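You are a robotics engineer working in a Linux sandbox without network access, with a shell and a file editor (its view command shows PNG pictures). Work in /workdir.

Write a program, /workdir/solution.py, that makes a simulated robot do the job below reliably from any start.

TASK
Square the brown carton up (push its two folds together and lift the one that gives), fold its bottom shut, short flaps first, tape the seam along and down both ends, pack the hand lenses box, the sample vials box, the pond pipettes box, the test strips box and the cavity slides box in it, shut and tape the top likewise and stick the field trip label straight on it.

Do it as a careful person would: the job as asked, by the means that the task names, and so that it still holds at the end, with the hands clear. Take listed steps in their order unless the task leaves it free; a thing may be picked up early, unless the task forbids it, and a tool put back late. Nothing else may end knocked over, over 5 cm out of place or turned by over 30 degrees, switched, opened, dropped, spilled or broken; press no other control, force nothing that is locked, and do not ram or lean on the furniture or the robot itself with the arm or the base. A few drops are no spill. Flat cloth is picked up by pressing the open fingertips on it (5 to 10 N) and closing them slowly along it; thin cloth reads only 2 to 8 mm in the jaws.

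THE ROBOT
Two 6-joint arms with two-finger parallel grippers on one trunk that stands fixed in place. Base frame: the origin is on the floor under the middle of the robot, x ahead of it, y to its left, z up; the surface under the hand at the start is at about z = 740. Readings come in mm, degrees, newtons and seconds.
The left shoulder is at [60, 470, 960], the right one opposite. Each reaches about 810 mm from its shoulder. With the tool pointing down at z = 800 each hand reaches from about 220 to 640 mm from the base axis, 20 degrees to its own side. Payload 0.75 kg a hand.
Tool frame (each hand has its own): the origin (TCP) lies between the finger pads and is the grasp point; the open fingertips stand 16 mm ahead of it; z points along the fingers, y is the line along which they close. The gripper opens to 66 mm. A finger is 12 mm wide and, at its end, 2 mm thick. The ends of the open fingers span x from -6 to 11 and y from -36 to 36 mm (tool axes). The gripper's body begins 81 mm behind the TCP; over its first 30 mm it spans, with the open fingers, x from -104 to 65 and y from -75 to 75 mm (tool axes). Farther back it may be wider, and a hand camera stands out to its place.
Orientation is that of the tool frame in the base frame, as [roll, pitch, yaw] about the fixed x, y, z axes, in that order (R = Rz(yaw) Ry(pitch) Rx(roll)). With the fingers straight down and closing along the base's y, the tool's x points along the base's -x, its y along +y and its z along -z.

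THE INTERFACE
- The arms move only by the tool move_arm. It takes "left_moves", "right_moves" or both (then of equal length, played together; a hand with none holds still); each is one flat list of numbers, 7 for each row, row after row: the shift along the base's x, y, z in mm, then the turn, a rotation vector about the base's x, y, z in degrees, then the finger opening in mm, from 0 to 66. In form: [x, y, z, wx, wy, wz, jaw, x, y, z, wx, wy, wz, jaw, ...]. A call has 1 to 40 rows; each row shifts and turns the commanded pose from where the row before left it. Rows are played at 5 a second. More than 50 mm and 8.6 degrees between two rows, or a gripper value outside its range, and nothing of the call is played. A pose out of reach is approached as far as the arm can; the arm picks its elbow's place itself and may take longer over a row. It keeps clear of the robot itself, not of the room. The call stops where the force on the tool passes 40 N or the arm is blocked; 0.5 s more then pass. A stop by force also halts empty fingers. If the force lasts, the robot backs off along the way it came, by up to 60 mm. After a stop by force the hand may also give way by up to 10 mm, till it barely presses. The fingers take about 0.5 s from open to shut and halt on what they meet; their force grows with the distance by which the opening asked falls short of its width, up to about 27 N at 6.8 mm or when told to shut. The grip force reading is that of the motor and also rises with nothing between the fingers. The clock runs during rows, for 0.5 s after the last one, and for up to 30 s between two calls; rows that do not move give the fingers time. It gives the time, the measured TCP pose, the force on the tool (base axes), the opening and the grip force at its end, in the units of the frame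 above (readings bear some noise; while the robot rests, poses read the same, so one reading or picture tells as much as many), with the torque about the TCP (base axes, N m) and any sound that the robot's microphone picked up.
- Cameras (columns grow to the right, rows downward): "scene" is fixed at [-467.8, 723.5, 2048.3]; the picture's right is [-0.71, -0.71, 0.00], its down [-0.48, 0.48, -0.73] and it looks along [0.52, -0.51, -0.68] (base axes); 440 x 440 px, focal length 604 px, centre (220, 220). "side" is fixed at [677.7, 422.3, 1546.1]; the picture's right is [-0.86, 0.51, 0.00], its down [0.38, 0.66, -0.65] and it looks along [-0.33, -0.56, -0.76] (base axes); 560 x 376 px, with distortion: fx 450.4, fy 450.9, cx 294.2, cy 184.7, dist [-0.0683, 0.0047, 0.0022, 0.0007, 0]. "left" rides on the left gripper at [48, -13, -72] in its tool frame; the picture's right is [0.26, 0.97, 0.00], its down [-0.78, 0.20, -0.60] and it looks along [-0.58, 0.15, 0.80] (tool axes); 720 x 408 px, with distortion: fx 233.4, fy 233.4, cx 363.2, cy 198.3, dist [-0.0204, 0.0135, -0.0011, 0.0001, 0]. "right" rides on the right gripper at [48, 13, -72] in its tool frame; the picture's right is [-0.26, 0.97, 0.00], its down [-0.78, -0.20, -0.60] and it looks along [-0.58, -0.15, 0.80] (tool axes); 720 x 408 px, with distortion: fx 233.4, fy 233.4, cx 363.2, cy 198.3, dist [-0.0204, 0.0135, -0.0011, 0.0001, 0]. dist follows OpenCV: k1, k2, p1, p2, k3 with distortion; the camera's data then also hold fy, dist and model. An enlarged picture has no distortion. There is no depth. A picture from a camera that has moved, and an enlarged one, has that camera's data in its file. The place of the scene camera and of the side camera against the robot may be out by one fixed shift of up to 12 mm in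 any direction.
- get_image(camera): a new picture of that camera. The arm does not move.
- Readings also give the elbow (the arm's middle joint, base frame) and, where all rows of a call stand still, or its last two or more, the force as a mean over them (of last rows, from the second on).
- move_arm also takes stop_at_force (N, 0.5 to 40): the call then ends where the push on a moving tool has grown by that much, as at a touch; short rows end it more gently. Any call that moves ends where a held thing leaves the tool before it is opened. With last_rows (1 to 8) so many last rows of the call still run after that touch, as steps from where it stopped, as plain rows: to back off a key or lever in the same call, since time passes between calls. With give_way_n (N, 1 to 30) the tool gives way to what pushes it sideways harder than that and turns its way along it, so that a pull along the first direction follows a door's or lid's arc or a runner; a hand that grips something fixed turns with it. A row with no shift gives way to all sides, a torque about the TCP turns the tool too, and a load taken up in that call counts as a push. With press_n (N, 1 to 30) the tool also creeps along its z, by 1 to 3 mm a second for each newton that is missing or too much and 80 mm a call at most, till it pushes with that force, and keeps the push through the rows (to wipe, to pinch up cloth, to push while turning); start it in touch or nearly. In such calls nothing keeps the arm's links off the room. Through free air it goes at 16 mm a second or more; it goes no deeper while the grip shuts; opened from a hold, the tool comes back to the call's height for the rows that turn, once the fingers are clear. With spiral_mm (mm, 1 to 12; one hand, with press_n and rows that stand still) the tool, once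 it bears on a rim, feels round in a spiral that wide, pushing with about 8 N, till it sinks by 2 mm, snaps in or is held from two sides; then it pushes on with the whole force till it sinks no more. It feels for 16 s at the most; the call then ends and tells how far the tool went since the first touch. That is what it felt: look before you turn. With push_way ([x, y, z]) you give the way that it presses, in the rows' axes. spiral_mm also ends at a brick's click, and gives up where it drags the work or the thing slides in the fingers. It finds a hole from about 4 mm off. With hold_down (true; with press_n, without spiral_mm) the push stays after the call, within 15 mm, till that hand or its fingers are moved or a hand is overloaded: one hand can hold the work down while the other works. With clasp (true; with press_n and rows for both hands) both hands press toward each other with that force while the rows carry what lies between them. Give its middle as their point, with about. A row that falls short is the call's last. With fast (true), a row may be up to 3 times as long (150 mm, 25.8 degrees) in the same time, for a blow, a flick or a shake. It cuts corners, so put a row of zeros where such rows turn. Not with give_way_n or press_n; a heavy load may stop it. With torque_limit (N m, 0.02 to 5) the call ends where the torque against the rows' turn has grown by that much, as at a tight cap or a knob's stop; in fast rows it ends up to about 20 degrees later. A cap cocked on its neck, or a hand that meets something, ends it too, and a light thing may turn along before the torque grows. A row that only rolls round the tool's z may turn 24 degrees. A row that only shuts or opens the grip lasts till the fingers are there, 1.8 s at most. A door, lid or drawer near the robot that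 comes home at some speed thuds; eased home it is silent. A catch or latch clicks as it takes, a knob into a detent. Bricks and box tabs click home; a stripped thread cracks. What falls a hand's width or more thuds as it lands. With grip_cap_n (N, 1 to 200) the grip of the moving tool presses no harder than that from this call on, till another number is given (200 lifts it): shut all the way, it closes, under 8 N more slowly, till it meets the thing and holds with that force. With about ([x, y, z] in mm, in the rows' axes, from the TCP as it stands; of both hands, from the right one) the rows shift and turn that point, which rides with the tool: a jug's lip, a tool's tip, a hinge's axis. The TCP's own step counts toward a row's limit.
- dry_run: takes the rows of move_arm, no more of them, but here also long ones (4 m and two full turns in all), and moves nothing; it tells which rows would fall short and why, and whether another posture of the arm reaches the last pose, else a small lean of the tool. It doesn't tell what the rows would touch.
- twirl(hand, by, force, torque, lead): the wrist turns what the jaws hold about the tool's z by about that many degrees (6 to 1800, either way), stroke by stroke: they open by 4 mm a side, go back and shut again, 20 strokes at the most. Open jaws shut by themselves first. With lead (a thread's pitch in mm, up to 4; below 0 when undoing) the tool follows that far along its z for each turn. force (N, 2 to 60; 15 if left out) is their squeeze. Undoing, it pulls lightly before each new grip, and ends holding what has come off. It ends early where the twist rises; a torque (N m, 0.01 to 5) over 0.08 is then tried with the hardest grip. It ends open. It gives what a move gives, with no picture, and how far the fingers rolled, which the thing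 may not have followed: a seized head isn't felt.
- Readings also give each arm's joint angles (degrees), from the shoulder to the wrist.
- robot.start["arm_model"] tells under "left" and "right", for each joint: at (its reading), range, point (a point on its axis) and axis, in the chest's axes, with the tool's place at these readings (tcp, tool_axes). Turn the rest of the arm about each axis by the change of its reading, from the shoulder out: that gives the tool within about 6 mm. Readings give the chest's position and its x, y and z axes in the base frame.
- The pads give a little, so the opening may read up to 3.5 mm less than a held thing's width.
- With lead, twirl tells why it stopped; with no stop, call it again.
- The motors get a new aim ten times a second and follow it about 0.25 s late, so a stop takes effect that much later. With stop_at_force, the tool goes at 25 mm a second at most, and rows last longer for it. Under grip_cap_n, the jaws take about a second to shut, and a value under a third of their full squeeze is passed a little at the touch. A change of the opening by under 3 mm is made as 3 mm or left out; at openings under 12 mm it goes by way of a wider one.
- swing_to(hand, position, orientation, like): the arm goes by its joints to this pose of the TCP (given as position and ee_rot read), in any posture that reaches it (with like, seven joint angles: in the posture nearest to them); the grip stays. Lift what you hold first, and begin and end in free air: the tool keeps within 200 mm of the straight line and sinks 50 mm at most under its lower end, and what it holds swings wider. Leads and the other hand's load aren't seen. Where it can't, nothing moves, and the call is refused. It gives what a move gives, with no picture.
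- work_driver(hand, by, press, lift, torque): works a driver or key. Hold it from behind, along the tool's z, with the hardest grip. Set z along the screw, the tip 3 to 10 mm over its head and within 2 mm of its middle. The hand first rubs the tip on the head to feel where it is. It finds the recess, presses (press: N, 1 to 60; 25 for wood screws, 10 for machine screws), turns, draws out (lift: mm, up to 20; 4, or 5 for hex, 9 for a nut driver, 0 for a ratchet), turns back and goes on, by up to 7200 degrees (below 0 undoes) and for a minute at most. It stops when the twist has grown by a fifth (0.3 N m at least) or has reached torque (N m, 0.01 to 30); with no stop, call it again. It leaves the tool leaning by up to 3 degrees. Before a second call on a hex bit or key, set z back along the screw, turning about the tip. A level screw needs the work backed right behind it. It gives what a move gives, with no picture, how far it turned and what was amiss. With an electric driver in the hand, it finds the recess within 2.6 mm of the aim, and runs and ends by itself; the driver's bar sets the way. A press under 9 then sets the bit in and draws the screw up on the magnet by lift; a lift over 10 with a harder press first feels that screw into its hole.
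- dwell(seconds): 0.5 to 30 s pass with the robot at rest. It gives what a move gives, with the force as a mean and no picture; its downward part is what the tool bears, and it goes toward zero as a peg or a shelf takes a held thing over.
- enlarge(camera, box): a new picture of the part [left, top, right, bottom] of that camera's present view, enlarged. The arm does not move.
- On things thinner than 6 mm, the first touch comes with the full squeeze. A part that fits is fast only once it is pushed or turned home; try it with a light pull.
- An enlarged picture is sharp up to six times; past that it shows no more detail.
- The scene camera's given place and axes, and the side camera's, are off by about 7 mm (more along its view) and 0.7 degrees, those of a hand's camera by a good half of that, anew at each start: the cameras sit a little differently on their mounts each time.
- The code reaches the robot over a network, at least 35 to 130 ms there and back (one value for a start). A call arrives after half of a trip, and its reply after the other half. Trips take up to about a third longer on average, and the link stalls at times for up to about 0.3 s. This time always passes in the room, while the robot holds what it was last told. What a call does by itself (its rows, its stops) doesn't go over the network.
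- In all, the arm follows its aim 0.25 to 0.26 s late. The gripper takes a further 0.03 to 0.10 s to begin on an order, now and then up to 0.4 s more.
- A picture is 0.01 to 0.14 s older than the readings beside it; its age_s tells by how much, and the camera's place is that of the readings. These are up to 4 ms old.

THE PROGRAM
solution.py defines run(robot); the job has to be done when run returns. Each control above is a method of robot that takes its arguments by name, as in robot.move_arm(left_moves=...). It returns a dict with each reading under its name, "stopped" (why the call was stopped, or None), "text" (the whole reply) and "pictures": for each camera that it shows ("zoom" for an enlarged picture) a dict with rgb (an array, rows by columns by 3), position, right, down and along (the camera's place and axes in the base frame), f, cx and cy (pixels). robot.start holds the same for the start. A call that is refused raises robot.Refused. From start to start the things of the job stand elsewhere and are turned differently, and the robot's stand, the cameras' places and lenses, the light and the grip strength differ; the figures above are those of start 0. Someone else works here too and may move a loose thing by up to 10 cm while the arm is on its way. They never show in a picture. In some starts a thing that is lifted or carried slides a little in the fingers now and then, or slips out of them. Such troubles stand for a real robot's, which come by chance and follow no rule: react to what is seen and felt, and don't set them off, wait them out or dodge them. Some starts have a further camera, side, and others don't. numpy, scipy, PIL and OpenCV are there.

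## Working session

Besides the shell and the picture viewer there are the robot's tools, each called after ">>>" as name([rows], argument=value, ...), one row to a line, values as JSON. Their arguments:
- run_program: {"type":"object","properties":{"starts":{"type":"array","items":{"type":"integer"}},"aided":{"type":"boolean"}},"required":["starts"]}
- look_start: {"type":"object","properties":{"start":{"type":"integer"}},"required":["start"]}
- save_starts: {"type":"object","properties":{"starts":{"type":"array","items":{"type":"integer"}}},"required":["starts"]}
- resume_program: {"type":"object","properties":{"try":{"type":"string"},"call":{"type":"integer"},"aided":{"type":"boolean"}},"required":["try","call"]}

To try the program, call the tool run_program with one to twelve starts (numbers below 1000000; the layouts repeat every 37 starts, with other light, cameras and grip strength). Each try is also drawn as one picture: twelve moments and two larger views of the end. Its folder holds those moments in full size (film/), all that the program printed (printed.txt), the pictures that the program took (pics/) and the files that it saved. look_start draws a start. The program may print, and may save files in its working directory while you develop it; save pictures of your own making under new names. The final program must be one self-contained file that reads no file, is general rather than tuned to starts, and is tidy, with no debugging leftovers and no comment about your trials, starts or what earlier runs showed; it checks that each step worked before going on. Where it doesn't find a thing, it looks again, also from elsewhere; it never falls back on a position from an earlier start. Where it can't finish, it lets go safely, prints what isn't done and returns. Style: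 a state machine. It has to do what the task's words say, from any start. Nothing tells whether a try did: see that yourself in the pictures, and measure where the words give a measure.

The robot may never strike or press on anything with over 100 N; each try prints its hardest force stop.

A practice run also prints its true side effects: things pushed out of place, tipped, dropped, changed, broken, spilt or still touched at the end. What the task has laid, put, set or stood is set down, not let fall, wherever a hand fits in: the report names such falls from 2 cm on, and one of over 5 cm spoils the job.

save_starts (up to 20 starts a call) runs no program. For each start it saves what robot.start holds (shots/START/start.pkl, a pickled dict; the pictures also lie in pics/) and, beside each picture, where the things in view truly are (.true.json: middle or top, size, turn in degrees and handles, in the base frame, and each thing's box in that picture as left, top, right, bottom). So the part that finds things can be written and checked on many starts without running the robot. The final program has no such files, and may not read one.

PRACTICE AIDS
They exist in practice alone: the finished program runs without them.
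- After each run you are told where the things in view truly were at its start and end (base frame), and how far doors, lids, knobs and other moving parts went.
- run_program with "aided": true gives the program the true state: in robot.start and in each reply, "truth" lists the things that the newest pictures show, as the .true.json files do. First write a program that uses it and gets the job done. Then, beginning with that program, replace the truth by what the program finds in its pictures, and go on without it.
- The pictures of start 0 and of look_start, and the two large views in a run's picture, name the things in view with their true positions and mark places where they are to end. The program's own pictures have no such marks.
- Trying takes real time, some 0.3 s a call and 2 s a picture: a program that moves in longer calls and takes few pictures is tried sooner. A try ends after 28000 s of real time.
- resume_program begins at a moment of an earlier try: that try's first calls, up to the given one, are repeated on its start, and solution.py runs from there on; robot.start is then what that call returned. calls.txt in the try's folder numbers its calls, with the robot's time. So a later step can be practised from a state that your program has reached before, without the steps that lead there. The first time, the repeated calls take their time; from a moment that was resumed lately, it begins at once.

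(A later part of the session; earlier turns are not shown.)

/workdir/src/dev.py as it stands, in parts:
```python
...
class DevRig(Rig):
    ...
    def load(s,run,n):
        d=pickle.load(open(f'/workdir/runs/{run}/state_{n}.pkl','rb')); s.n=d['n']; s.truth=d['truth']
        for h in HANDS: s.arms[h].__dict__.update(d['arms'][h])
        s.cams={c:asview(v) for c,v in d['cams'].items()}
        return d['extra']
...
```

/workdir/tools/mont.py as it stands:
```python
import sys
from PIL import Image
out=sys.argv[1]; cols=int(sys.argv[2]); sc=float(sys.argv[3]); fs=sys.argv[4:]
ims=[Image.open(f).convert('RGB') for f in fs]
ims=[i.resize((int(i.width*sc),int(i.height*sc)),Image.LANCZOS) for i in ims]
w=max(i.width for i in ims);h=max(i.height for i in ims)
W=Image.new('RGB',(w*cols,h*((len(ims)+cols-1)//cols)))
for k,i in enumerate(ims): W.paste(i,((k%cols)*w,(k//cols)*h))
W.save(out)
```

View /workdir/tmp/a.png

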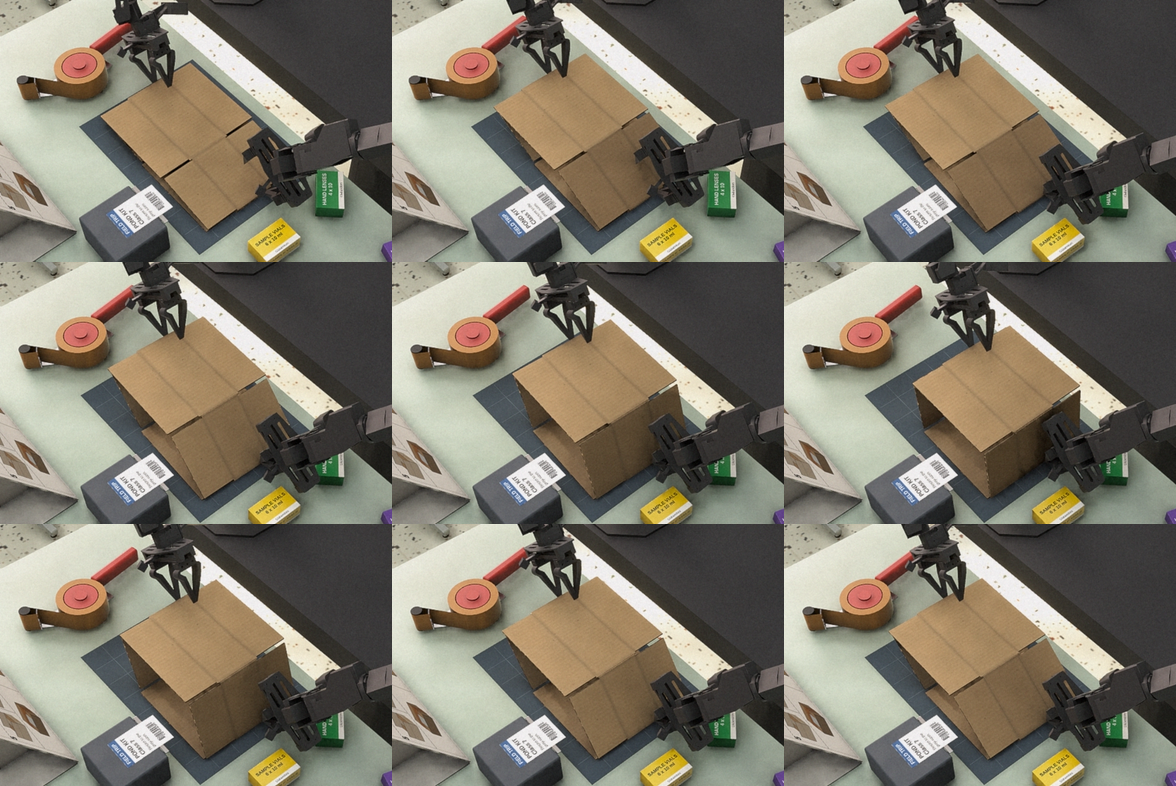

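```bash
cd /workdir && cat src/head.py src/kin.py
```

```text
import itertools

import cv2
import numpy as np
from scipy.spatial.transform import Rotation

X, Y, Z = np.eye(3)
SIDE = {"left": -1.0, "right": 1.0}
SHOULDER = {"left": np.array([60.0, 470.0, 960.0]), "right": np.array([60.0, -470.0, 960.0])}
UPPER_ARM, FOREARM, HAND = np.array([59.55, 0.0, 300.0]), 300.0, 199.8
JOINT_LOW = np.array([-175.0, -104.0, 2.0, -175.0, -105.0, -175.0])
JOINT_HIGH = np.array([175.0, 70.0, 178.0, 175.0, 126.0, 175.0])


def vec(*values):
    return np.array(values, float)


def unit(v):
    return np.asarray(v, float) / np.linalg.norm(v)


def rot(axis, degrees):
    return Rotation.from_rotvec(unit(axis) * np.radians(degrees)).as_matrix()


def rotvec(matrix):
    return np.degrees(Rotation.from_matrix(matrix).as_rotvec())


def from_rotvec(degrees):
    return Rotation.from_rotvec(np.radians(degrees)).as_matrix()


def pose(matrix=None, position=(0, 0, 0)):
    T = np.eye(4)
    if matrix is not None:
        T[:3, :3] = matrix
    T[:3, 3] = position
    return T


def apply(T, points):
    return np.asarray(points, float) @ T[:3, :3].T + T[:3, 3]


def inverse(T):
    return pose(T[:3, :3].T, -T[:3, :3].T @ T[:3, 3])


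def frame(z, x=None, y=None):
    """Axes with the given z and with x (or y) as near as can be to the given one."""
    z = unit(z)
    if x is None:
        x = np.cross(y, z)
    x = unit(x - z * np.dot(x, z))
    return np.column_stack([x, np.cross(z, x), z])


def heading(yaw, dip=0.0):
    a, d = np.radians(yaw), np.radians(dip)
    return vec(np.cos(a) * np.cos(d), np.sin(a) * np.cos(d), -np.sin(d))


def wrap(degrees, period=360.0):
    return (degrees + period / 2) % period - period / 2


def forward(hand, q):
    """Tool pose, elbow and wrist for six joint angles."""
    s = SIDE[hand]
    R = rot(Z, s * q[0]) @ rot(Y, q[1])
    elbow = SHOULDER[hand] + R @ UPPER_ARM
    R = R @ rot(Y, q[2])
    wrist = elbow + R[:, 2] * FOREARM
    R = R @ rot(Z, s * q[3]) @ rot(Y, q[4]) @ rot(Z, s * q[5])
    return pose(R, wrist + R[:, 2] * HAND), elbow, wrist


def postures(hand, T):
    """The joint angles, elbow up, that give this tool pose, whatever the joints' ranges."""
    s = SIDE[hand]
    w = T[:3, 3] - T[:3, 2] * HAND - SHOULDER[hand]
    upper, span = np.linalg.norm(UPPER_ARM), np.linalg.norm(w)
    c = (span ** 2 - upper ** 2 - FOREARM ** 2) / (2 * upper * FOREARM)
    if abs(c) >= 1:
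        return []
    bend = np.arccos(c)
    offset = np.arctan2(UPPER_ARM[0], UPPER_ARM[2])
    lean = np.arctan2(np.hypot(w[0], w[1]), w[2]) - np.arctan2(FOREARM * np.sin(bend), upper + FOREARM * c)
    q0, q1, q2 = np.degrees([np.arctan2(w[1], w[0]), lean - offset, bend + offset])
    M = (rot(Z, q0) @ rot(Y, q1 + q2)).T @ T[:3, :3]
    found = []
    for k in (1, -1):
        q4 = np.degrees(np.arctan2(k * np.hypot(M[0, 2], M[1, 2]), M[2, 2]))
        q3 = np.degrees(np.arctan2(k * M[1, 2], k * M[0, 2]))
        q5 = np.degrees(np.arctan2(k * M[2, 1], -k * M[2, 0]))
        found.append(vec(s * q0, q1, q2, s * q3, q4, s * q5))
    return found


def joint_margin(q):
    return min(np.min(q - JOINT_LOW), np.min(JOINT_HIGH - q), q[2] - 22.0)


def nearest_posture(hand, T, like):
    """The joint angles for T that go on from the angles `like`, or None if T is too far."""
    found = [like + wrap(q - like) for q in postures(hand, T)]
    return min(found, key=lambda q: np.abs(q - like).sum()) if found else None


def blend(A, B, t):
    turn = from_rotvec(rotvec(B[:3, :3] @ A[:3, :3].T) * t)
    return pose(turn @ A[:3, :3], A[:3, 3] * (1 - t) + B[:3, 3] * t)


def gap(A, B):
    """Distance (mm) and angle (degrees) between two poses."""
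    return np.linalg.norm(B[:3, 3] - A[:3, 3]), np.linalg.norm(rotvec(B[:3, :3] @ A[:3, :3].T))


def shifted(T, by):
    return pose(T[:3, :3], T[:3, 3] + by)


def aimed(position, yaw, dip=90.0, roll=0.0, lead=0.0):
    """Tool pose that heads `yaw` and dips below level; with no roll the hand camera is underneath.

    The point `lead` ahead of the TCP is put at `position`."""
    R = frame(heading(yaw, dip), x=-heading(yaw, dip - 90)) @ rot(Z, roll)
    return pose(R, np.asarray(position, float) - R[:, 2] * lead)


def sag(hand, q):
    """How far each joint hangs below its command under the arm's own weight (degrees)."""
    T, elbow, wrist = forward(hand, q)
    s, top = SIDE[hand], SHOULDER[hand]
    across, forearm = rot(Z, s * q[0])[:, 1], unit(wrist - elbow)
    masses = [(0.8, top + 0.7 * (elbow - top)), (0.73, elbow + 187 * forearm), (0.67, wrist + 82 * T[:3, 2])]

    def torque(axis, point, first):
        return sum(axis @ np.cross(at - point, -0.00981 * mass * Z) for mass, at in masses[first:])

    pitch = rot(forearm, s * q[3]) @ across
    return vec(0, 0.13 * torque(across, top, 0), 0.14 * torque(across, elbow, 1),
               0.7 * torque(s * forearm, wrist, 2), 0.2 * torque(pitch, wrist, 2), 0)
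```

```bash
cd /workdir && cat src/rig.py src/view.py src/dev.py
```

```text
HANDS = ("left", "right")
OPEN, SHUT = 66.0, 0.0
TIP = 16.0
TABLE = 740.0
FRICTION = vec(0.14, 0.75, 0.35, 0.22, 0.2, 0.17)


class Trouble(Exception):
    """A step has not worked."""


class Arm:
    """One arm: what its motors read, and where it truly is once its offsets are known."""

    def __init__(self, hand, reply):
        self.hand = hand
        self.offsets = np.zeros(6)
        self.mount = np.eye(4)
        self.jaw = OPEN
        self.update(reply)
        self.restart()

    def update(self, reply):
        turn = Rotation.from_euler("xyz", reply[self.hand + "_ee_rot"], degrees=True).as_matrix()
        self.read = pose(turn, reply[self.hand + "_position"])
        rough = np.delete(np.array(reply[self.hand + "_joint angles"], float), 2)
        fine = nearest_posture(self.hand, self.read, rough)
        self.read_joints = fine if fine is not None and np.abs(fine - rough).max() < 0.3 else rough
        self.force = np.array(reply[self.hand + "_force"], float)
        self.width = reply[self.hand + "_grip_width"]
        self.squeeze = reply[self.hand + "_gripper_force"]

    def restart(self):
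        """Takes the place where the arm stands as its command."""
        self.lead = np.zeros(6)
        self.aim = self.read_joints.copy()
        self.sent = self.aim - sag(self.hand, self.aim)

    @property
    def joints(self):
        return self.read_joints + self.offsets

    @property
    def pose(self):
        return forward(self.hand, self.joints)[0]

    @property
    def goal_joints(self):
        return self.aim + self.offsets

    @property
    def goal(self):
        return forward(self.hand, self.goal_joints)[0]


class Rig:
    """The robot, moved in true poses."""

    def __init__(self, robot):
        self.robot = robot
        self.arms = {hand: Arm(hand, robot.start) for hand in HANDS}
        self.left, self.right = self.arms["left"], self.arms["right"]

    def call(self, name, **arguments):
        reply = getattr(self.robot, name)(**arguments)
        if "left_position" in reply:
            for arm in self.arms.values():
                arm.update(reply)
        return reply

    def play(self, tracks, jaws=None, **options):
        """Plays lists of joint angles, as the motors count them. Tells why it stopped, if it did."""
        jaws = jaws or {}
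        count = max(len(track) for track in tracks.values())
        for first in range(0, count, 40):
            moves = {}
            for hand, track in tracks.items():
                arm, rows = self.arms[hand], []
                for k in range(first, min(first + 40, count)):
                    A, B = forward(hand, arm.sent)[0], forward(hand, track[k])[0]
                    if hand in jaws:
                        arm.jaw = jaws[hand][k]
                    rows += [*(B[:3, 3] - A[:3, 3]), *rotvec(B[:3, :3] @ A[:3, :3].T), arm.jaw]
                    arm.sent = track[k]
                moves[hand + "_moves"] = [float(value) for value in rows]
            reply = self.call("move_arm", **moves, **options)
            why = reply["stopped"] or next((str(v) for key, v in reply.items() if "out of reach" in key), None)
            if why:
                for hand in tracks:
                    self.arms[hand].restart()
                return why
        return None

    def drive(self, tracks, hold=0, jaws=None, **options):
        """Plays lists of true joint angles, each joint commanded ahead by what its friction costs."""
        sent = {}
        for hand, track in tracks.items():
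            arm, rows = self.arms[hand], []
            last = arm.goal_joints
            for q in track + [track[-1]] * hold:
                arm.lead = np.clip(arm.lead + 2 * (q - last), -FRICTION, FRICTION)
                arm.aim, last = q - arm.offsets, q
                rows.append(arm.aim - sag(hand, q) + arm.lead)
            sent[hand] = rows
        jaws = {hand: list(j) + [j[-1]] * hold for hand, j in (jaws or {}).items()}
        return self.play(sent, jaws, **options)

    def move(self, left=None, right=None, step=30.0, turn=6.0, jaw=None, hold=0, **options):
        """Straight moves through a pose or a list of poses for each hand, in steps of so many mm and degrees a row."""
        paths = {hand: [p] if isinstance(p, np.ndarray) else list(p)
                 for hand, p in zip(HANDS, (left, right)) if p is not None}
        for hand, opening in (jaw or {}).items():
            self.arms[hand].jaw = float(opening)
            paths.setdefault(hand, [self.arms[hand].goal])
        tracks = {hand: [self.arms[hand].goal_joints] for hand in paths}
        at = {hand: self.arms[hand].goal for hand in paths}
        for leg in range(max(len(path) for path in paths.values())):
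            to = {hand: path[min(leg, len(path) - 1)] for hand, path in paths.items()}
            gaps = np.array([gap(at[hand], to[hand]) for hand in paths]) / (step, turn)
            count = max(1, int(np.ceil(gaps.max() - 1e-6)))
            for hand, track in tracks.items():
                for k in range(1, count + 1):
                    q = nearest_posture(hand, blend(at[hand], to[hand], k / count), track[-1])
                    if q is None or np.any(q < JOINT_LOW - 3) or np.any(q > JOINT_HIGH + 3):
                        raise Trouble(f"the {hand} arm cannot reach {to[hand][:3, 3].round()}")
                    track.append(q)
            at = to
        return self.drive({hand: track[1:] for hand, track in tracks.items()}, hold, **options)

    def sweep(self, left=None, right=None, jaw=None, hold=0):
        """Moves by the joints to the given true joint angles."""
        ends = {hand: q for hand, q in zip(HANDS, (left, right)) if q is not None}
        for hand, opening in (jaw or {}).items():
            self.arms[hand].jaw = float(opening)
        starts = {hand: self.arms[hand].goal_joints for hand in ends}
        fastest = 0.0
        for hand, q in ends.items():
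            poses = [forward(hand, p)[0] for p in np.linspace(starts[hand], q, 13)]
            gaps = np.array([gap(a, b) for a, b in zip(poses, poses[1:])]) / (38.0, 6.5)
            fastest = max(fastest, 12 * gaps.max(), np.abs(q - starts[hand]).max() / 9.0)
        count = max(1, int(np.ceil(fastest)))
        return self.drive({hand: list(np.linspace(starts[hand], q, count + 1)[1:]) for hand, q in ends.items()}, hold)

    def settle(self, *hands, tries=2, within=1.0):
        """Works off what the hands still lack of their goals."""
        for _ in range(tries):
            tracks = {}
            for hand in hands:
                arm = self.arms[hand]
                if gap(arm.pose, arm.goal)[0] > within:
                    lack = np.clip(arm.goal_joints - arm.joints, -1.5, 1.5)
                    arm.lead = arm.lead + lack
                    tracks[hand] = [arm.sent + lack]
            if not tracks:
                return
            self.play(tracks)

    def grip(self, hand, opening, rows=3, **options):
        arm = self.arms[hand]
        arm.jaw = float(opening)
        self.play({hand: [arm.sent] * rows}, **options)
        return arm.width

    def look(self, hand, box=None):
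        if box is None:
            picture = self.call("get_image", camera=hand)["pictures"][hand]
        else:
            picture = self.call("enlarge", camera=hand, box=[int(v) for v in box])["pictures"]["zoom"]
        return View(picture, self.arms.get(hand))


class View:
    """A picture and the place of its camera."""

    def __init__(self, picture, arm=None):
        self.rgb = np.ascontiguousarray(picture["rgb"])
        self.height, self.width = self.rgb.shape[:2]
        self.f, self.centre = float(picture["f"]), vec(picture["cx"], picture["cy"])
        self.dist = np.array(picture.get("dist", np.zeros(5)), float)
        axes = np.column_stack([picture["right"], picture["down"], picture["along"]])
        self.place = pose(Rotation.from_matrix(axes).as_matrix(), picture["position"])
        self.hand = arm.hand if arm else None
        if arm:
            self.read_joints, self.jaw = arm.read_joints.copy(), arm.width
            self.on_tool = inverse(arm.read) @ self.place
            self.correct(arm.offsets, arm.mount)

    def correct(self, offsets, mount):
        self.tool = forward(self.hand, self.read_joints + offsets)[0]
        self.place = self.tool @ self.on_tool @ mount

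    @property
    def eye(self):
        return self.place[:3, 3]

    def project(self, points):
        """Pixels of these points; those behind the camera land far outside the picture."""
        c = (np.asarray(points, float) - self.eye) @ self.place[:3, :3]
        n = c[..., :2] / np.maximum(c[..., 2:], 1.0)
        u, v = n[..., 0], n[..., 1]
        r = np.minimum(u * u + v * v, 6.0)
        k1, k2, p1, p2 = self.dist[:4]
        g = 1 + k1 * r + k2 * r * r
        n = np.stack([u * g + 2 * p1 * u * v + p2 * (r + 2 * u * u), v * g + p1 * (r + 2 * v * v) + 2 * p2 * u * v], -1)
        return np.where(c[..., 2:] > 1.0, n * self.f + self.centre - PIXEL_MIDDLE, -1e4)

    def local_rays(self, pixels):
        n = (np.asarray(pixels, float).reshape(-1, 2) + PIXEL_MIDDLE - self.centre) / self.f
        n = cv2.undistortPoints(n[:, None], np.eye(3), self.dist)[:, 0]
        rays = np.column_stack([n, np.ones(len(n))])
        return rays / np.linalg.norm(rays, axis=1, keepdims=True)

    def rays(self, pixels):
        return self.local_rays(pixels) @ self.place[:3, :3].T

    def at_height(self, pixels, z):
        rays = self.rays(pixels)
        return self.eye + rays * ((z - self.eye[2]) / rays[:, 2])[:, None]

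    def sees(self, pixels, border=1):
        u, v = pixels[..., 0], pixels[..., 1]
        return (u >= border) & (v >= border) & (u <= self.width - 1 - border) & (v <= self.height - 1 - border)


PIXEL_MIDDLE = 0.5


def sample(image, pixels):
    """Bilinear values of an image at an array of pixels."""
    flat = np.asarray(pixels, np.float32).reshape(-1, 2)
    padded = np.zeros((-(-len(flat) // 1024) * 1024 or 1024, 2), np.float32)
    padded[:len(flat)] = flat
    grid = padded.reshape(-1, 1024, 2)
    values = cv2.remap(image, grid[..., 0], grid[..., 1], cv2.INTER_LINEAR, borderMode=cv2.BORDER_REPLICATE)
    return values.reshape(-1, *image.shape[2:])[:len(flat)].reshape(*np.shape(pixels)[:-1], *image.shape[2:])


def match_views(views):
    """Rays of the same spots in pairs of hand pictures: the two views' numbers and the two rays."""
    sift = cv2.SIFT_create(1500, contrastThreshold=0.015)
    spots = []
    for view in views:
        own = [v.rgb.mean(2) for v in views if v.hand == view.hand]
        fingers = (np.percentile(own, 85, axis=0) < 125).astype(np.uint8)
        free = 255 * (1 - cv2.dilate(fingers, np.ones((15, 15), np.uint8)))
        points, looks = sift.detectAndCompute(cv2.cvtColor(view.rgb, cv2.COLOR_RGB2GRAY), free)
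        if len(points) < 12:
            spots.append(None)
            continue
        spots.append((view.local_rays([p.pt for p in points]), np.sqrt(looks / looks.sum(1, keepdims=True))))
    pairs = []
    for i, j in itertools.combinations(range(len(views)), 2):
        if spots[i] is None or spots[j] is None:
            continue
        likeness = spots[i][1] @ spots[j][1].T
        rows, best = np.arange(len(likeness)), likeness.argmax(1)
        second, first = np.partition(likeness, -2, axis=1)[:, -2:].T
        keep = (1 - first < 0.64 * (1 - second)) & (likeness.argmax(0)[best] == rows)
        a, b = spots[i][0][keep], spots[j][0][best[keep]]
        across = np.cross(a @ views[i].place[:3, :3].T, b @ views[j].place[:3, :3].T)
        keep = np.abs(across @ unit(views[i].eye - views[j].eye)) < 0.2
        a, b = a[keep], b[keep]
        if len(a) < 12:
            continue
        _, keep = cv2.findEssentialMat(a[:, :2] / a[:, 2:], b[:, :2] / b[:, 2:], np.eye(3), cv2.RANSAC, 0.999, 1 / 233)
        if keep is not None and keep.sum() >= 12:
            keep = np.flatnonzero(keep)[:120]
            pairs.append((np.full(len(keep), i), np.full(len(keep), j), a[keep], b[keep]))
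    if not pairs:
        raise Trouble("the hand cameras show nothing to calibrate on")
    return [np.concatenate(part) for part in zip(*pairs)]


def calibrate(rig, views):
    """Finds each arm's joint offsets and camera mount, as those that make its pictures agree."""
    first, second, rays_a, rays_b = match_views(views)
    spread = np.tile([2, 0.6, 0.6, 3, 3, 3, 0.3, 0.3, 0.3, 3, 3, 3], 2)

    def adopt(p):
        for arm, values in zip(rig.arms.values(), p.reshape(2, 12)):
            arm.offsets, arm.mount = values[:6].copy(), pose(from_rotvec(values[6:9]), values[9:])
        for view in views:
            view.correct(rig.arms[view.hand].offsets, rig.arms[view.hand].mount)

    def misses(p):
        adopt(p)
        places = np.array([view.place for view in views])
        a = np.einsum("nij,nj->ni", places[first, :3, :3], rays_a)
        b = np.einsum("nij,nj->ni", places[second, :3, :3], rays_b)
        base = places[first, :3, 3] - places[second, :3, 3]
        ca, cb = np.cross(base, a), np.cross(base, b)
        return views[0].f * (ca * b).sum(1) / np.sqrt((ca * ca).sum(1) + (cb * cb).sum(1))

    p = np.zeros(24)
    for scale in (20, 10, 10, 5, 3, 2, 1, 1, 0.6, 0.6, 0.5):
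        r = misses(p)
        weight = (1 + (r / scale) ** 2) ** -0.75 / max(scale, 1.5)
        J = np.column_stack([(misses(p + d) - r) / 1e-3 * weight for d in np.eye(24) * 1e-3])
        p -= np.linalg.solve(J.T @ J + np.diag(spread ** -2.0), J.T @ (r * weight) + p / spread ** 2)
    return np.abs(misses(p))


import os,pickle,time,json,sys
np.set_printoptions(precision=1,suppress=True,linewidth=220)
LOG=open('log.txt','w',buffering=1)
def log(*a): print(*a,file=LOG)
def things(r):
    t=r['truth']
    if isinstance(t,dict): t=t['things']
    return {x['name'].replace('brown carton ',''):x for x in t}
class DevRig(Rig):
    quiet=False
    def __init__(s,robot):
        super().__init__(robot); s.n=0; s.truth=things(robot.start) if robot.start.get('truth') else {}
        s.cams={c:View(p) for c,p in robot.start.get('pictures',{}).items() if c in('scene','side')}; s.jlog=[]
    def call(s,name,**k):
        s.n+=1; r=super().call(name,**k); s.reply=r
        if r.get('truth'): s.truth.update(things(r)); s.fresh=things(r)
        if name in('move_arm','swing_to'):
            hs=[h for h in HANDS if h+'_moves' in k or k.get('hand')==h]
            extra=[f'{a}={v}' for a,v in r.items() if not a.startswith(('left_','right_','chest','text','time_s','pictures','stopped','truth')) and 'joints allow' not in a and 'stops so far' not in a]
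            for h in hs: s.jlog.append((h,s.arms[h].sent.copy(),s.arms[h].read_joints.copy(),s.arms[h].lead.copy()))
            if not s.quiet or r['stopped'] or extra: log(s.n,'t%.0f'%r['time_s'],*[f"{h[0]} p{a.pose[:3,3]} e{a.pose[:3,3]-a.goal[:3,3]} F{a.force.round()} w{a.width}" for h in hs for a in [s.arms[h]]],r['stopped'] or '',*extra)
        return r
    def look(s,hand,box=None):
        v=super().look(hand,box); v.n=s.n; v.truth=dict(getattr(s,'fresh',{})); v.cam=hand
        d=dict(v.__dict__); pickle.dump(d,open(f'pics/v{s.n:04d}.pkl','wb')); return v
    def zoom(s,cam,P,size):
        c=s.cams[cam]; u,v=c.project(P); h=size/2*c.f/np.linalg.norm(np.array(P)-c.eye)
        return s.look(cam,[max(0,u-h),max(0,v-h),min(c.width,u+h),min(c.height,v+h)])
    def view(s,P,size=450,cams=('scene','side')):
        T={}
        for c in cams:
            if c in s.cams: s.zoom(c,P,size); T.update(getattr(s,'fresh',{}))
        s.state(T)
    def state(s,t):
        ab=lambda k:''.join(w[0].upper() if w!='bottom' else 'b' for w in k.split()[:2]).replace('T','t').replace('W','w')
        log('   TRUTH',{k:(t[k]['centre'],t[k].get('yaw'),t[k].get('tilt')) for k in ('brown carton','red tape gun') if k in t},' '.join(f"{ab(k)}={v['now']:.0f}" for k,v in sorted(t.items()) if 'now' in v))
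    def save(s,**extra):
        pickle.dump(dict(arms={h:dict(a.__dict__) for h,a in s.arms.items()},n=s.n,cams={c:dict(v.__dict__) for c,v in s.cams.items()},truth=s.truth,extra=extra),open(f'state_{s.n}.pkl','wb')); log('SAVED',s.n)
    def load(s,run,n):
        d=pickle.load(open(f'/workdir/runs/{run}/state_{n}.pkl','rb')); s.n=d['n']; s.truth=d['truth']
        for h in HANDS: s.arms[h].__dict__.update(d['arms'][h])
        s.cams={c:asview(v) for c,v in d['cams'].items()}
        return d['extra']
def asview(d):
    v=View.__new__(View); v.__dict__.update(d); return v
def up(h,T): return postures(h,T)[0]
def tipped(p,z,x=None,y=None,lead=16):
    R=frame(vec(*z),x=x,y=y); return pose(R,np.asarray(p,float)-R[:,2]*lead)
def closeup(g,h,P,size):
    v=g.look(h); u,w=v.project(P); r=max(size/2*v.f/np.linalg.norm(np.array(P)-v.eye),20)
    return g.look(h,[max(0,u-r*1.5),max(0,w-r),min(v.width,u+r*1.5),min(v.height,w+r)])
def camat(h,eye,yaw,dip,roll=0):
    T=aimed((0,0,0),yaw,dip,roll); return shifted(T,np.array(eye)-T[:3,:3]@vec(48,13*SIDE[h],-72))
def held(R,point,at): return pose(R,np.asarray(at,float)-R@np.asarray(point,float))
```

```bash
cd /workdir && cat exp/survey.py exp/e16.py tools/mk.sh tools/last.sh; ls exp tools runs
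```

```text
SURVEY={'right':[[-18,-9,112,-1,82,-8],[1,2,95,-4,85,-59],[35,-1,111,-37,36,-90],[50,10,95,-45,80,-45],[44,-21,140,-5,26,8],[37,-15,110,-2,81,27],[47,26,63,3,100,18],[47,29,64,0,87,107],[33,14,97,37,71,70],[10,7,101,50,81,85]],
'left':[[61,41,41,0,86,1],[47,35,52,4,96,57],[50,-2,98,-3,80,41],[70,5,105,-45,70,-8],[54,6,102,-19,44,-85],[19,2,96,-9,79,-110],[29,3,90,-3,91,-31],[21,10,98,51,100,2],[41,10,99,23,67,-32],[35,28,64,30,100,-11]]}
def survey(g):
    views=[]
    for k in range(10):
        g.sweep(**{h:vec(*SURVEY[h][k]) for h in HANDS},hold=1)
        views+=[g.look(h) for h in HANDS]
    t=time.time(); r=calibrate(g,views); log('cal',len(r),np.median(r),(r<1).mean(),time.time()-t,*[np.r_[a.offsets,rotvec(a.mount[:3,:3]),a.mount[:3,3]].round(2).tolist() for a in g.arms.values()])
    return views
def run(robot):
    g=DevRig(robot); g.load('025_start8',34); g.quiet=True
    RL=aimed((0,0,0),-90,55,90)[:3,:3]; RR=aimed((0,0,0),90,55,-90)[:3,:3]
    tl=vec(5,-33*np.sign(RL[2,1]),15.5); tr=vec(5,-33*np.sign(RR[2,1]),15.5)
    C=vec(390,-133,743.6); yaw=-90
    def P(u,v,w): return C+rot(Z,yaw)@vec(u,v,w)
    L=lambda u,w,v=-25: held(RL,tl,P(u,v,w))
    R=lambda u,w,v=-25: held(RR,tr,P(u,v,w))
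    c=vec(3.5,9)
    g.move(left=L(-112,c[0]),right=R(253,c[1]),step=3)
    g.move(left=L(-107,c[0]),right=R(248,c[1]),step=3)
    g.move(left=L(-91,c[0],-31),right=R(229,c[1]),step=4,hold=1)
    g.move(right=R(226,c[1]+18),step=4,hold=1); g.view(P(70,0,40),520,('side',))
    g.quiet=False
    at=lambda a,sq: R(105+140*np.cos(np.radians(a))-sq,4+140*np.sin(np.radians(a)))
    g.move(right=[at(a,15) for a in (15,20,25)],step=8,hold=1); g.view(P(70,0,40),520,('side',)); g.save()
    tl0=tl*(1,0,1); L0=lambda u,w,v=-25,dip=55: held(aimed((0,0,0),-90,dip,90)[:3,:3],tl0,P(u,v,w))
    js=np.linspace(66,0,9)[1:]
    g.drive({'left':[nearest_posture('left',held(RL,tl*(1,j/66,1),P(-97,-28,2)),g.left.goal_joints) for j in js]},jaws={'left':js})
    g.view(P(70,0,40),520,('side',))
    for top in (45,70,88):
        g.move(right=[at(a,8) for a in np.linspace(top-20,top,5)],step=12,hold=1); g.view(P(70,0,60),520,('side',))
    g.save()
    for top in (70,55,40):
        g.move(right=[at(a,0) for a in np.linspace(top+12,top,4)],step=12,hold=1); g.view(P(70,0,60),520,('side',))
#!/bin/bash
# build dev solution.py from lib + experiment
cd /workdir; cat src/head.py src/kin.py src/rig.py src/view.py src/dev.py "$@" > solution.py; python3 -c "import ast;ast.parse(open('solution.py').read())"
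#!/bin/bash
# show log + montage of latest run: last.sh cols scale [pattern]
cd /workdir; d=$(ls -d runs/* | sort -V | tail -1); echo $d; cat $d/log.txt | cut -c1-330; grep -A12 Traceback $d/printed.txt | tail -8
python3 tools/mont.py tmp/a.png ${1:-4} ${2:-0.7} $(ls $d/pics/*.png | grep -v '/000_' | grep -E "${3:-.}")
exp:
cal.py
e1.py
e10.py
e11.py
e12.py
e13.py
e14.py
e15.py
e16.py
e2.py
e3.py
e4.py
e5.py
e6.py
e7.py
e8.py
e9.py
survey.py

runs:
003_start1
004_start7
005_start0
006_start2
007_start24
008_start24
008_start8
009_start8
010_start8
011_start8
012_start8
013_start8
014_start8
015_start8
016_start8
017_start8
018_start8
019_start8
020_start8
021_start8
022_start8
023_start8
024_start8
025_start8
026_start8
027_start8

tools:
calba.py
caldirect.py
calfit.py
calmodel.py
last.sh
lay.py
lib.py
mk.sh
mont.py
orth.py
summ.py
```

View /workdir/start0/pics/000_side.png

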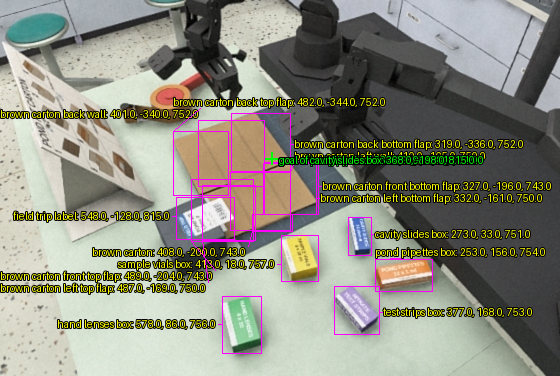

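```bash
cd /workdir && cat runs/027_start8/log.txt | cut -c1-260; ls runs/027_start8 runs/027_start8/pics; python3 tools/mont.py tmp/a.png 4 0.6 $(ls runs/027_start8/pics/*.png | grep -v '/000_'); python3 -c "
import json
d=json.load(open('shots/8/pics/000_scene.true.json'))
print(type(d))
for t in (d['things'] if isinstance(d,dict) else d): print(t)
"
```

```text
   TRUTH {'brown carton': ([394.0, -134.0, 743.0], -90.0, 0)} Bb=0 Bt=0 Bw=171 Fb=0 Lb=0 Lt=0 Lw=9 Rt=-0
40 t64 r p[ 365.5 -346.9  836.7] e[  5.5 -15.1  -1.7] F[-1. -9. -5.] w66.1 
   TRUTH {'brown carton': ([393.0, -134.0, 743.0], -90.0, 0)} Bb=0 Bt=0 Bw=155 Fb=0 Lb=0 Lt=0 Lw=25 Rt=-0
SAVED 41
42 t67 l p[373.1 -20.6 762.4] e[16.1  6.5  4.1] F[ 8. -3.  0.] w0.0 
   TRUTH {'brown carton': ([399.0, -135.0, 743.0], -92.0, 0)} Bb=0 Bt=0 Bw=154 Fb=0 Lb=0 Lt=0 Lw=26 Rt=-0
44 t69 r p[ 362.8 -318.6  877.9] e[ 2.8 -7.7 -0.3] F[-2. -2. -4.] w66.1 
   TRUTH {'brown carton': ([398.0, -135.0, 743.0], -92.0, 0)} Bb=0 Bt=0 Bw=134 Fb=0 Lb=0 Lt=0 Lw=46 Rt=-0
46 t72 r p[ 364.4 -265.2  912.1] e[ 4.4 -5.5  1.3] F[ 1. -3. -0.] w66.1 
   TRUTH {'brown carton': ([398.0, -136.0, 743.0], -92.0, 0)} Bb=0 Bt=0 Bw=108 Fb=0 Lb=0 Lt=0 Lw=72 Rt=-0
48 t75 r p[ 369.7 -234.1  918.5] e[  9.7 -17.3  -0.7] F[ -8. -15.  14.] w66.1 
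   TRUTH {'brown carton': ([397.0, -140.0, 743.0], -90.0, 0)} Bb=0 Bt=0 Bw=93 Fb=0 Lb=0 Lt=0 Lw=87 Rt=-0
SAVED 49
50 t77 r p[ 364.5 -270.5  912.3] e[ 4.5 -2.7  1.5] F[ 7.  0. -0.] w66.1 
   TRUTH {'brown carton': ([395.0, -141.0, 744.0], -91.0, 0)} Bb=0 Bt=0 Bw=108 Fb=1 Lb=0 Lt=0 Lw=72 Rt=-0
52 t78 r p[ 364.8 -307.1  892.8] e[ 4.8 -6.9 -1.2] F[ 1. -4.  9.] w66.1 
   TRUTH {'brown carton': ([394.0, -140.0, 743.0], -91.0, 0)} Bb=0 Bt=0 Bw=125 Fb=1 Lb=0 Lt=0 Lw=55 Rt=-0
54 t80 r p[ 363.9 -333.1  867.3] e[ 3.9 -6.  -1.9] F[ 2. -4.  6.] w66.1 
   TRUTH {'brown carton': ([394.0, -139.0, 743.0], -91.0, 0)} Bb=0 Bt=0 Bw=140 Fb=1 Lb=0 Lt=0 Lw=40 Rt=-0
runs/027_start8:
calls.txt
film
film.png
log.txt
pics
printed.txt
solution.py
state_41.pkl
state_49.pkl

runs/027_start8/pics:
049_zoom.json
049_zoom.png
052_zoom.json
052_zoom.png
054_zoom.json
054_zoom.png
056_zoom.json
056_zoom.png
059_zoom.json
059_zoom.png
061_zoom.json
061_zoom.png
063_zoom.json
063_zoom.png
066_zoom.json
066_zoom.png
068_zoom.json
068_zoom.png
v0039.pkl
v0041.pkl
v0043.pkl
v0045.pkl
v0047.pkl
v0049.pkl
v0051.pkl
v0053.pkl
v0055.pkl
<class 'dict'>
{'name': 'brown carton', 'centre': [390.0, -133.0, 743.0], 'size': [210.0, 91.0, 4.0], 'yaw': -90.0, 'tilt': 0, 'foot_top_z': [741.0, 745.0]}
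{'name': 'hand lenses box', 'centre': [283.0, 62.0, 756.0], 'size': [86.0, 52.0, 32.0], 'yaw': -134.0, 'tilt': 0, 'foot_top_z': [740.0, 772.0]}
{'name': 'brown carton inside', 'top': [350.0, -133.0, 815.0], 'size': [198.0, 128.0], 'yaw': -90.0}
{'name': 'sample vials box', 'centre': [438.0, 75.0, 757.0], 'size': [80.0, 54.0, 34.0], 'yaw': 179.0, 'tilt': 0, 'foot_top_z': [740.0, 774.0], 'box': [191, 178, 217, 201]}
{'name': 'pond pipettes box', 'centre': [421.0, 240.0, 754.0], 'size': [104.0, 38.0, 28.0], 'yaw': -88.0, 'tilt': 0, 'foot_top_z': [740.0, 768.0], 'box': [169, 142, 187, 171]}
{'name': 'test strips box', 'centre': [286.0, 250.0, 753.0], 'size': [78.0, 40.0, 26.0], 'yaw': -109.0, 'tilt': 0, 'foot_top_z': [740.0, 766.0], 'box': [133, 154, 147, 176]}
{'name': 'cavity slides box', 'centre': [590.0, 115.0, 751.0], 'size': [82.0, 32.0, 22.0], 'yaw': 120.0, 'tilt': 0, 'foot_top_z': [740.0, 762.0], 'box': [248, 170, 256, 179]}
{'name': 'field trip label', 'centre': [598.0, -108.0, 815.0], 'size': [64.0, 100.0, 0.0], 'yaw': -90.0, 'tilt': 0, 'foot_top_z': [814.0, 816.0], 'box': [255, 191, 296, 216]}
{'name': 'brown carton back wall', 'centre': [390.0, -273.0, 752.0], 'moves': 'turns', 'axis': [-1.0, 0.0, 0.0], 'pivot': [390.0, -378.0, 750.0], 'now': 178.0, 'shut_open': [90.0, 0.0], 'box': [200, 248, 262, 322]}
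{'name': 'brown carton back top flap', 'centre': [471.0, -273.0, 752.0], 'handles': [[499.0, -273.0, 752.0]], 'moves': 'turns', 'axis': [0.0, 1.0, 0.0], 'pivot': [436.0, -273.0, 752.0], 'now': 0.0, 'shut_open': [90.0, 0.0], 'box': [232, 242, 286, 309]}
{'name': 'brown carton front top flap', 'centre': [471.0, -133.0, 743.0], 'handles': [[499.0, -133.0, 743.0]], 'moves': 'turns', 'axis': [0.0, -1.0, 0.0], 'pivot': [436.0, -133.0, 743.0], 'now': 0.0, 'shut_open': [90.0, 0.0], 'box': [231, 212, 253, 249]}
{'name': 'brown carton left wall', 'centre': [390.0, -98.0, 750.0], 'moves': 'turns', 'axis': [-1.0, 0.0, 0.0], 'pivot': [390.0, -168.0, 750.0], 'now': 2.0, 'shut_open': [90.0, 0.0], 'box': [186, 215, 230, 258]}
{'name': 'brown carton back bottom flap', 'centre': [309.0, -273.0, 752.0], 'handles': [[281.0, -307.0, 752.0]], 'moves': 'turns', 'axis': [0.0, -1.0, 0.0], 'pivot': [344.0, -273.0, 752.0], 'now': 0.0, 'shut_open': [90.0, 0.0], 'box': [177, 259, 228, 330]}
{'name': 'brown carton left top flap', 'centre': [467.0, -98.0, 750.0], 'handles': [[495.0, -98.0, 750.0]], 'moves': 'turns', 'axis': [0.0, 1.0, -0.03], 'pivot': [432.0, -98.0, 750.0], 'now': 0.0, 'shut_open': [90.0, 0.0], 'box': [213, 211, 252, 248]}
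{'name': 'brown carton front bottom flap', 'centre': [309.0, -133.0, 743.0], 'handles': [[281.0, -99.0, 743.0]], 'moves': 'turns', 'axis': [0.0, 1.0, 0.0], 'pivot': [344.0, -133.0, 743.0], 'now': 0.0, 'shut_open': [90.0, 0.0], 'box': [166, 241, 200, 288]}
{'name': 'brown carton left bottom flap', 'centre': [313.0, -98.0, 750.0], 'handles': [[285.0, -120.0, 750.0]], 'moves': 'turns', 'axis': [0.0, -1.0, 0.03], 'pivot': [348.0, -98.0, 750.0], 'now': 0.0, 'shut_open': [90.0, 0.0], 'box': [167, 223, 201, 265]}
```

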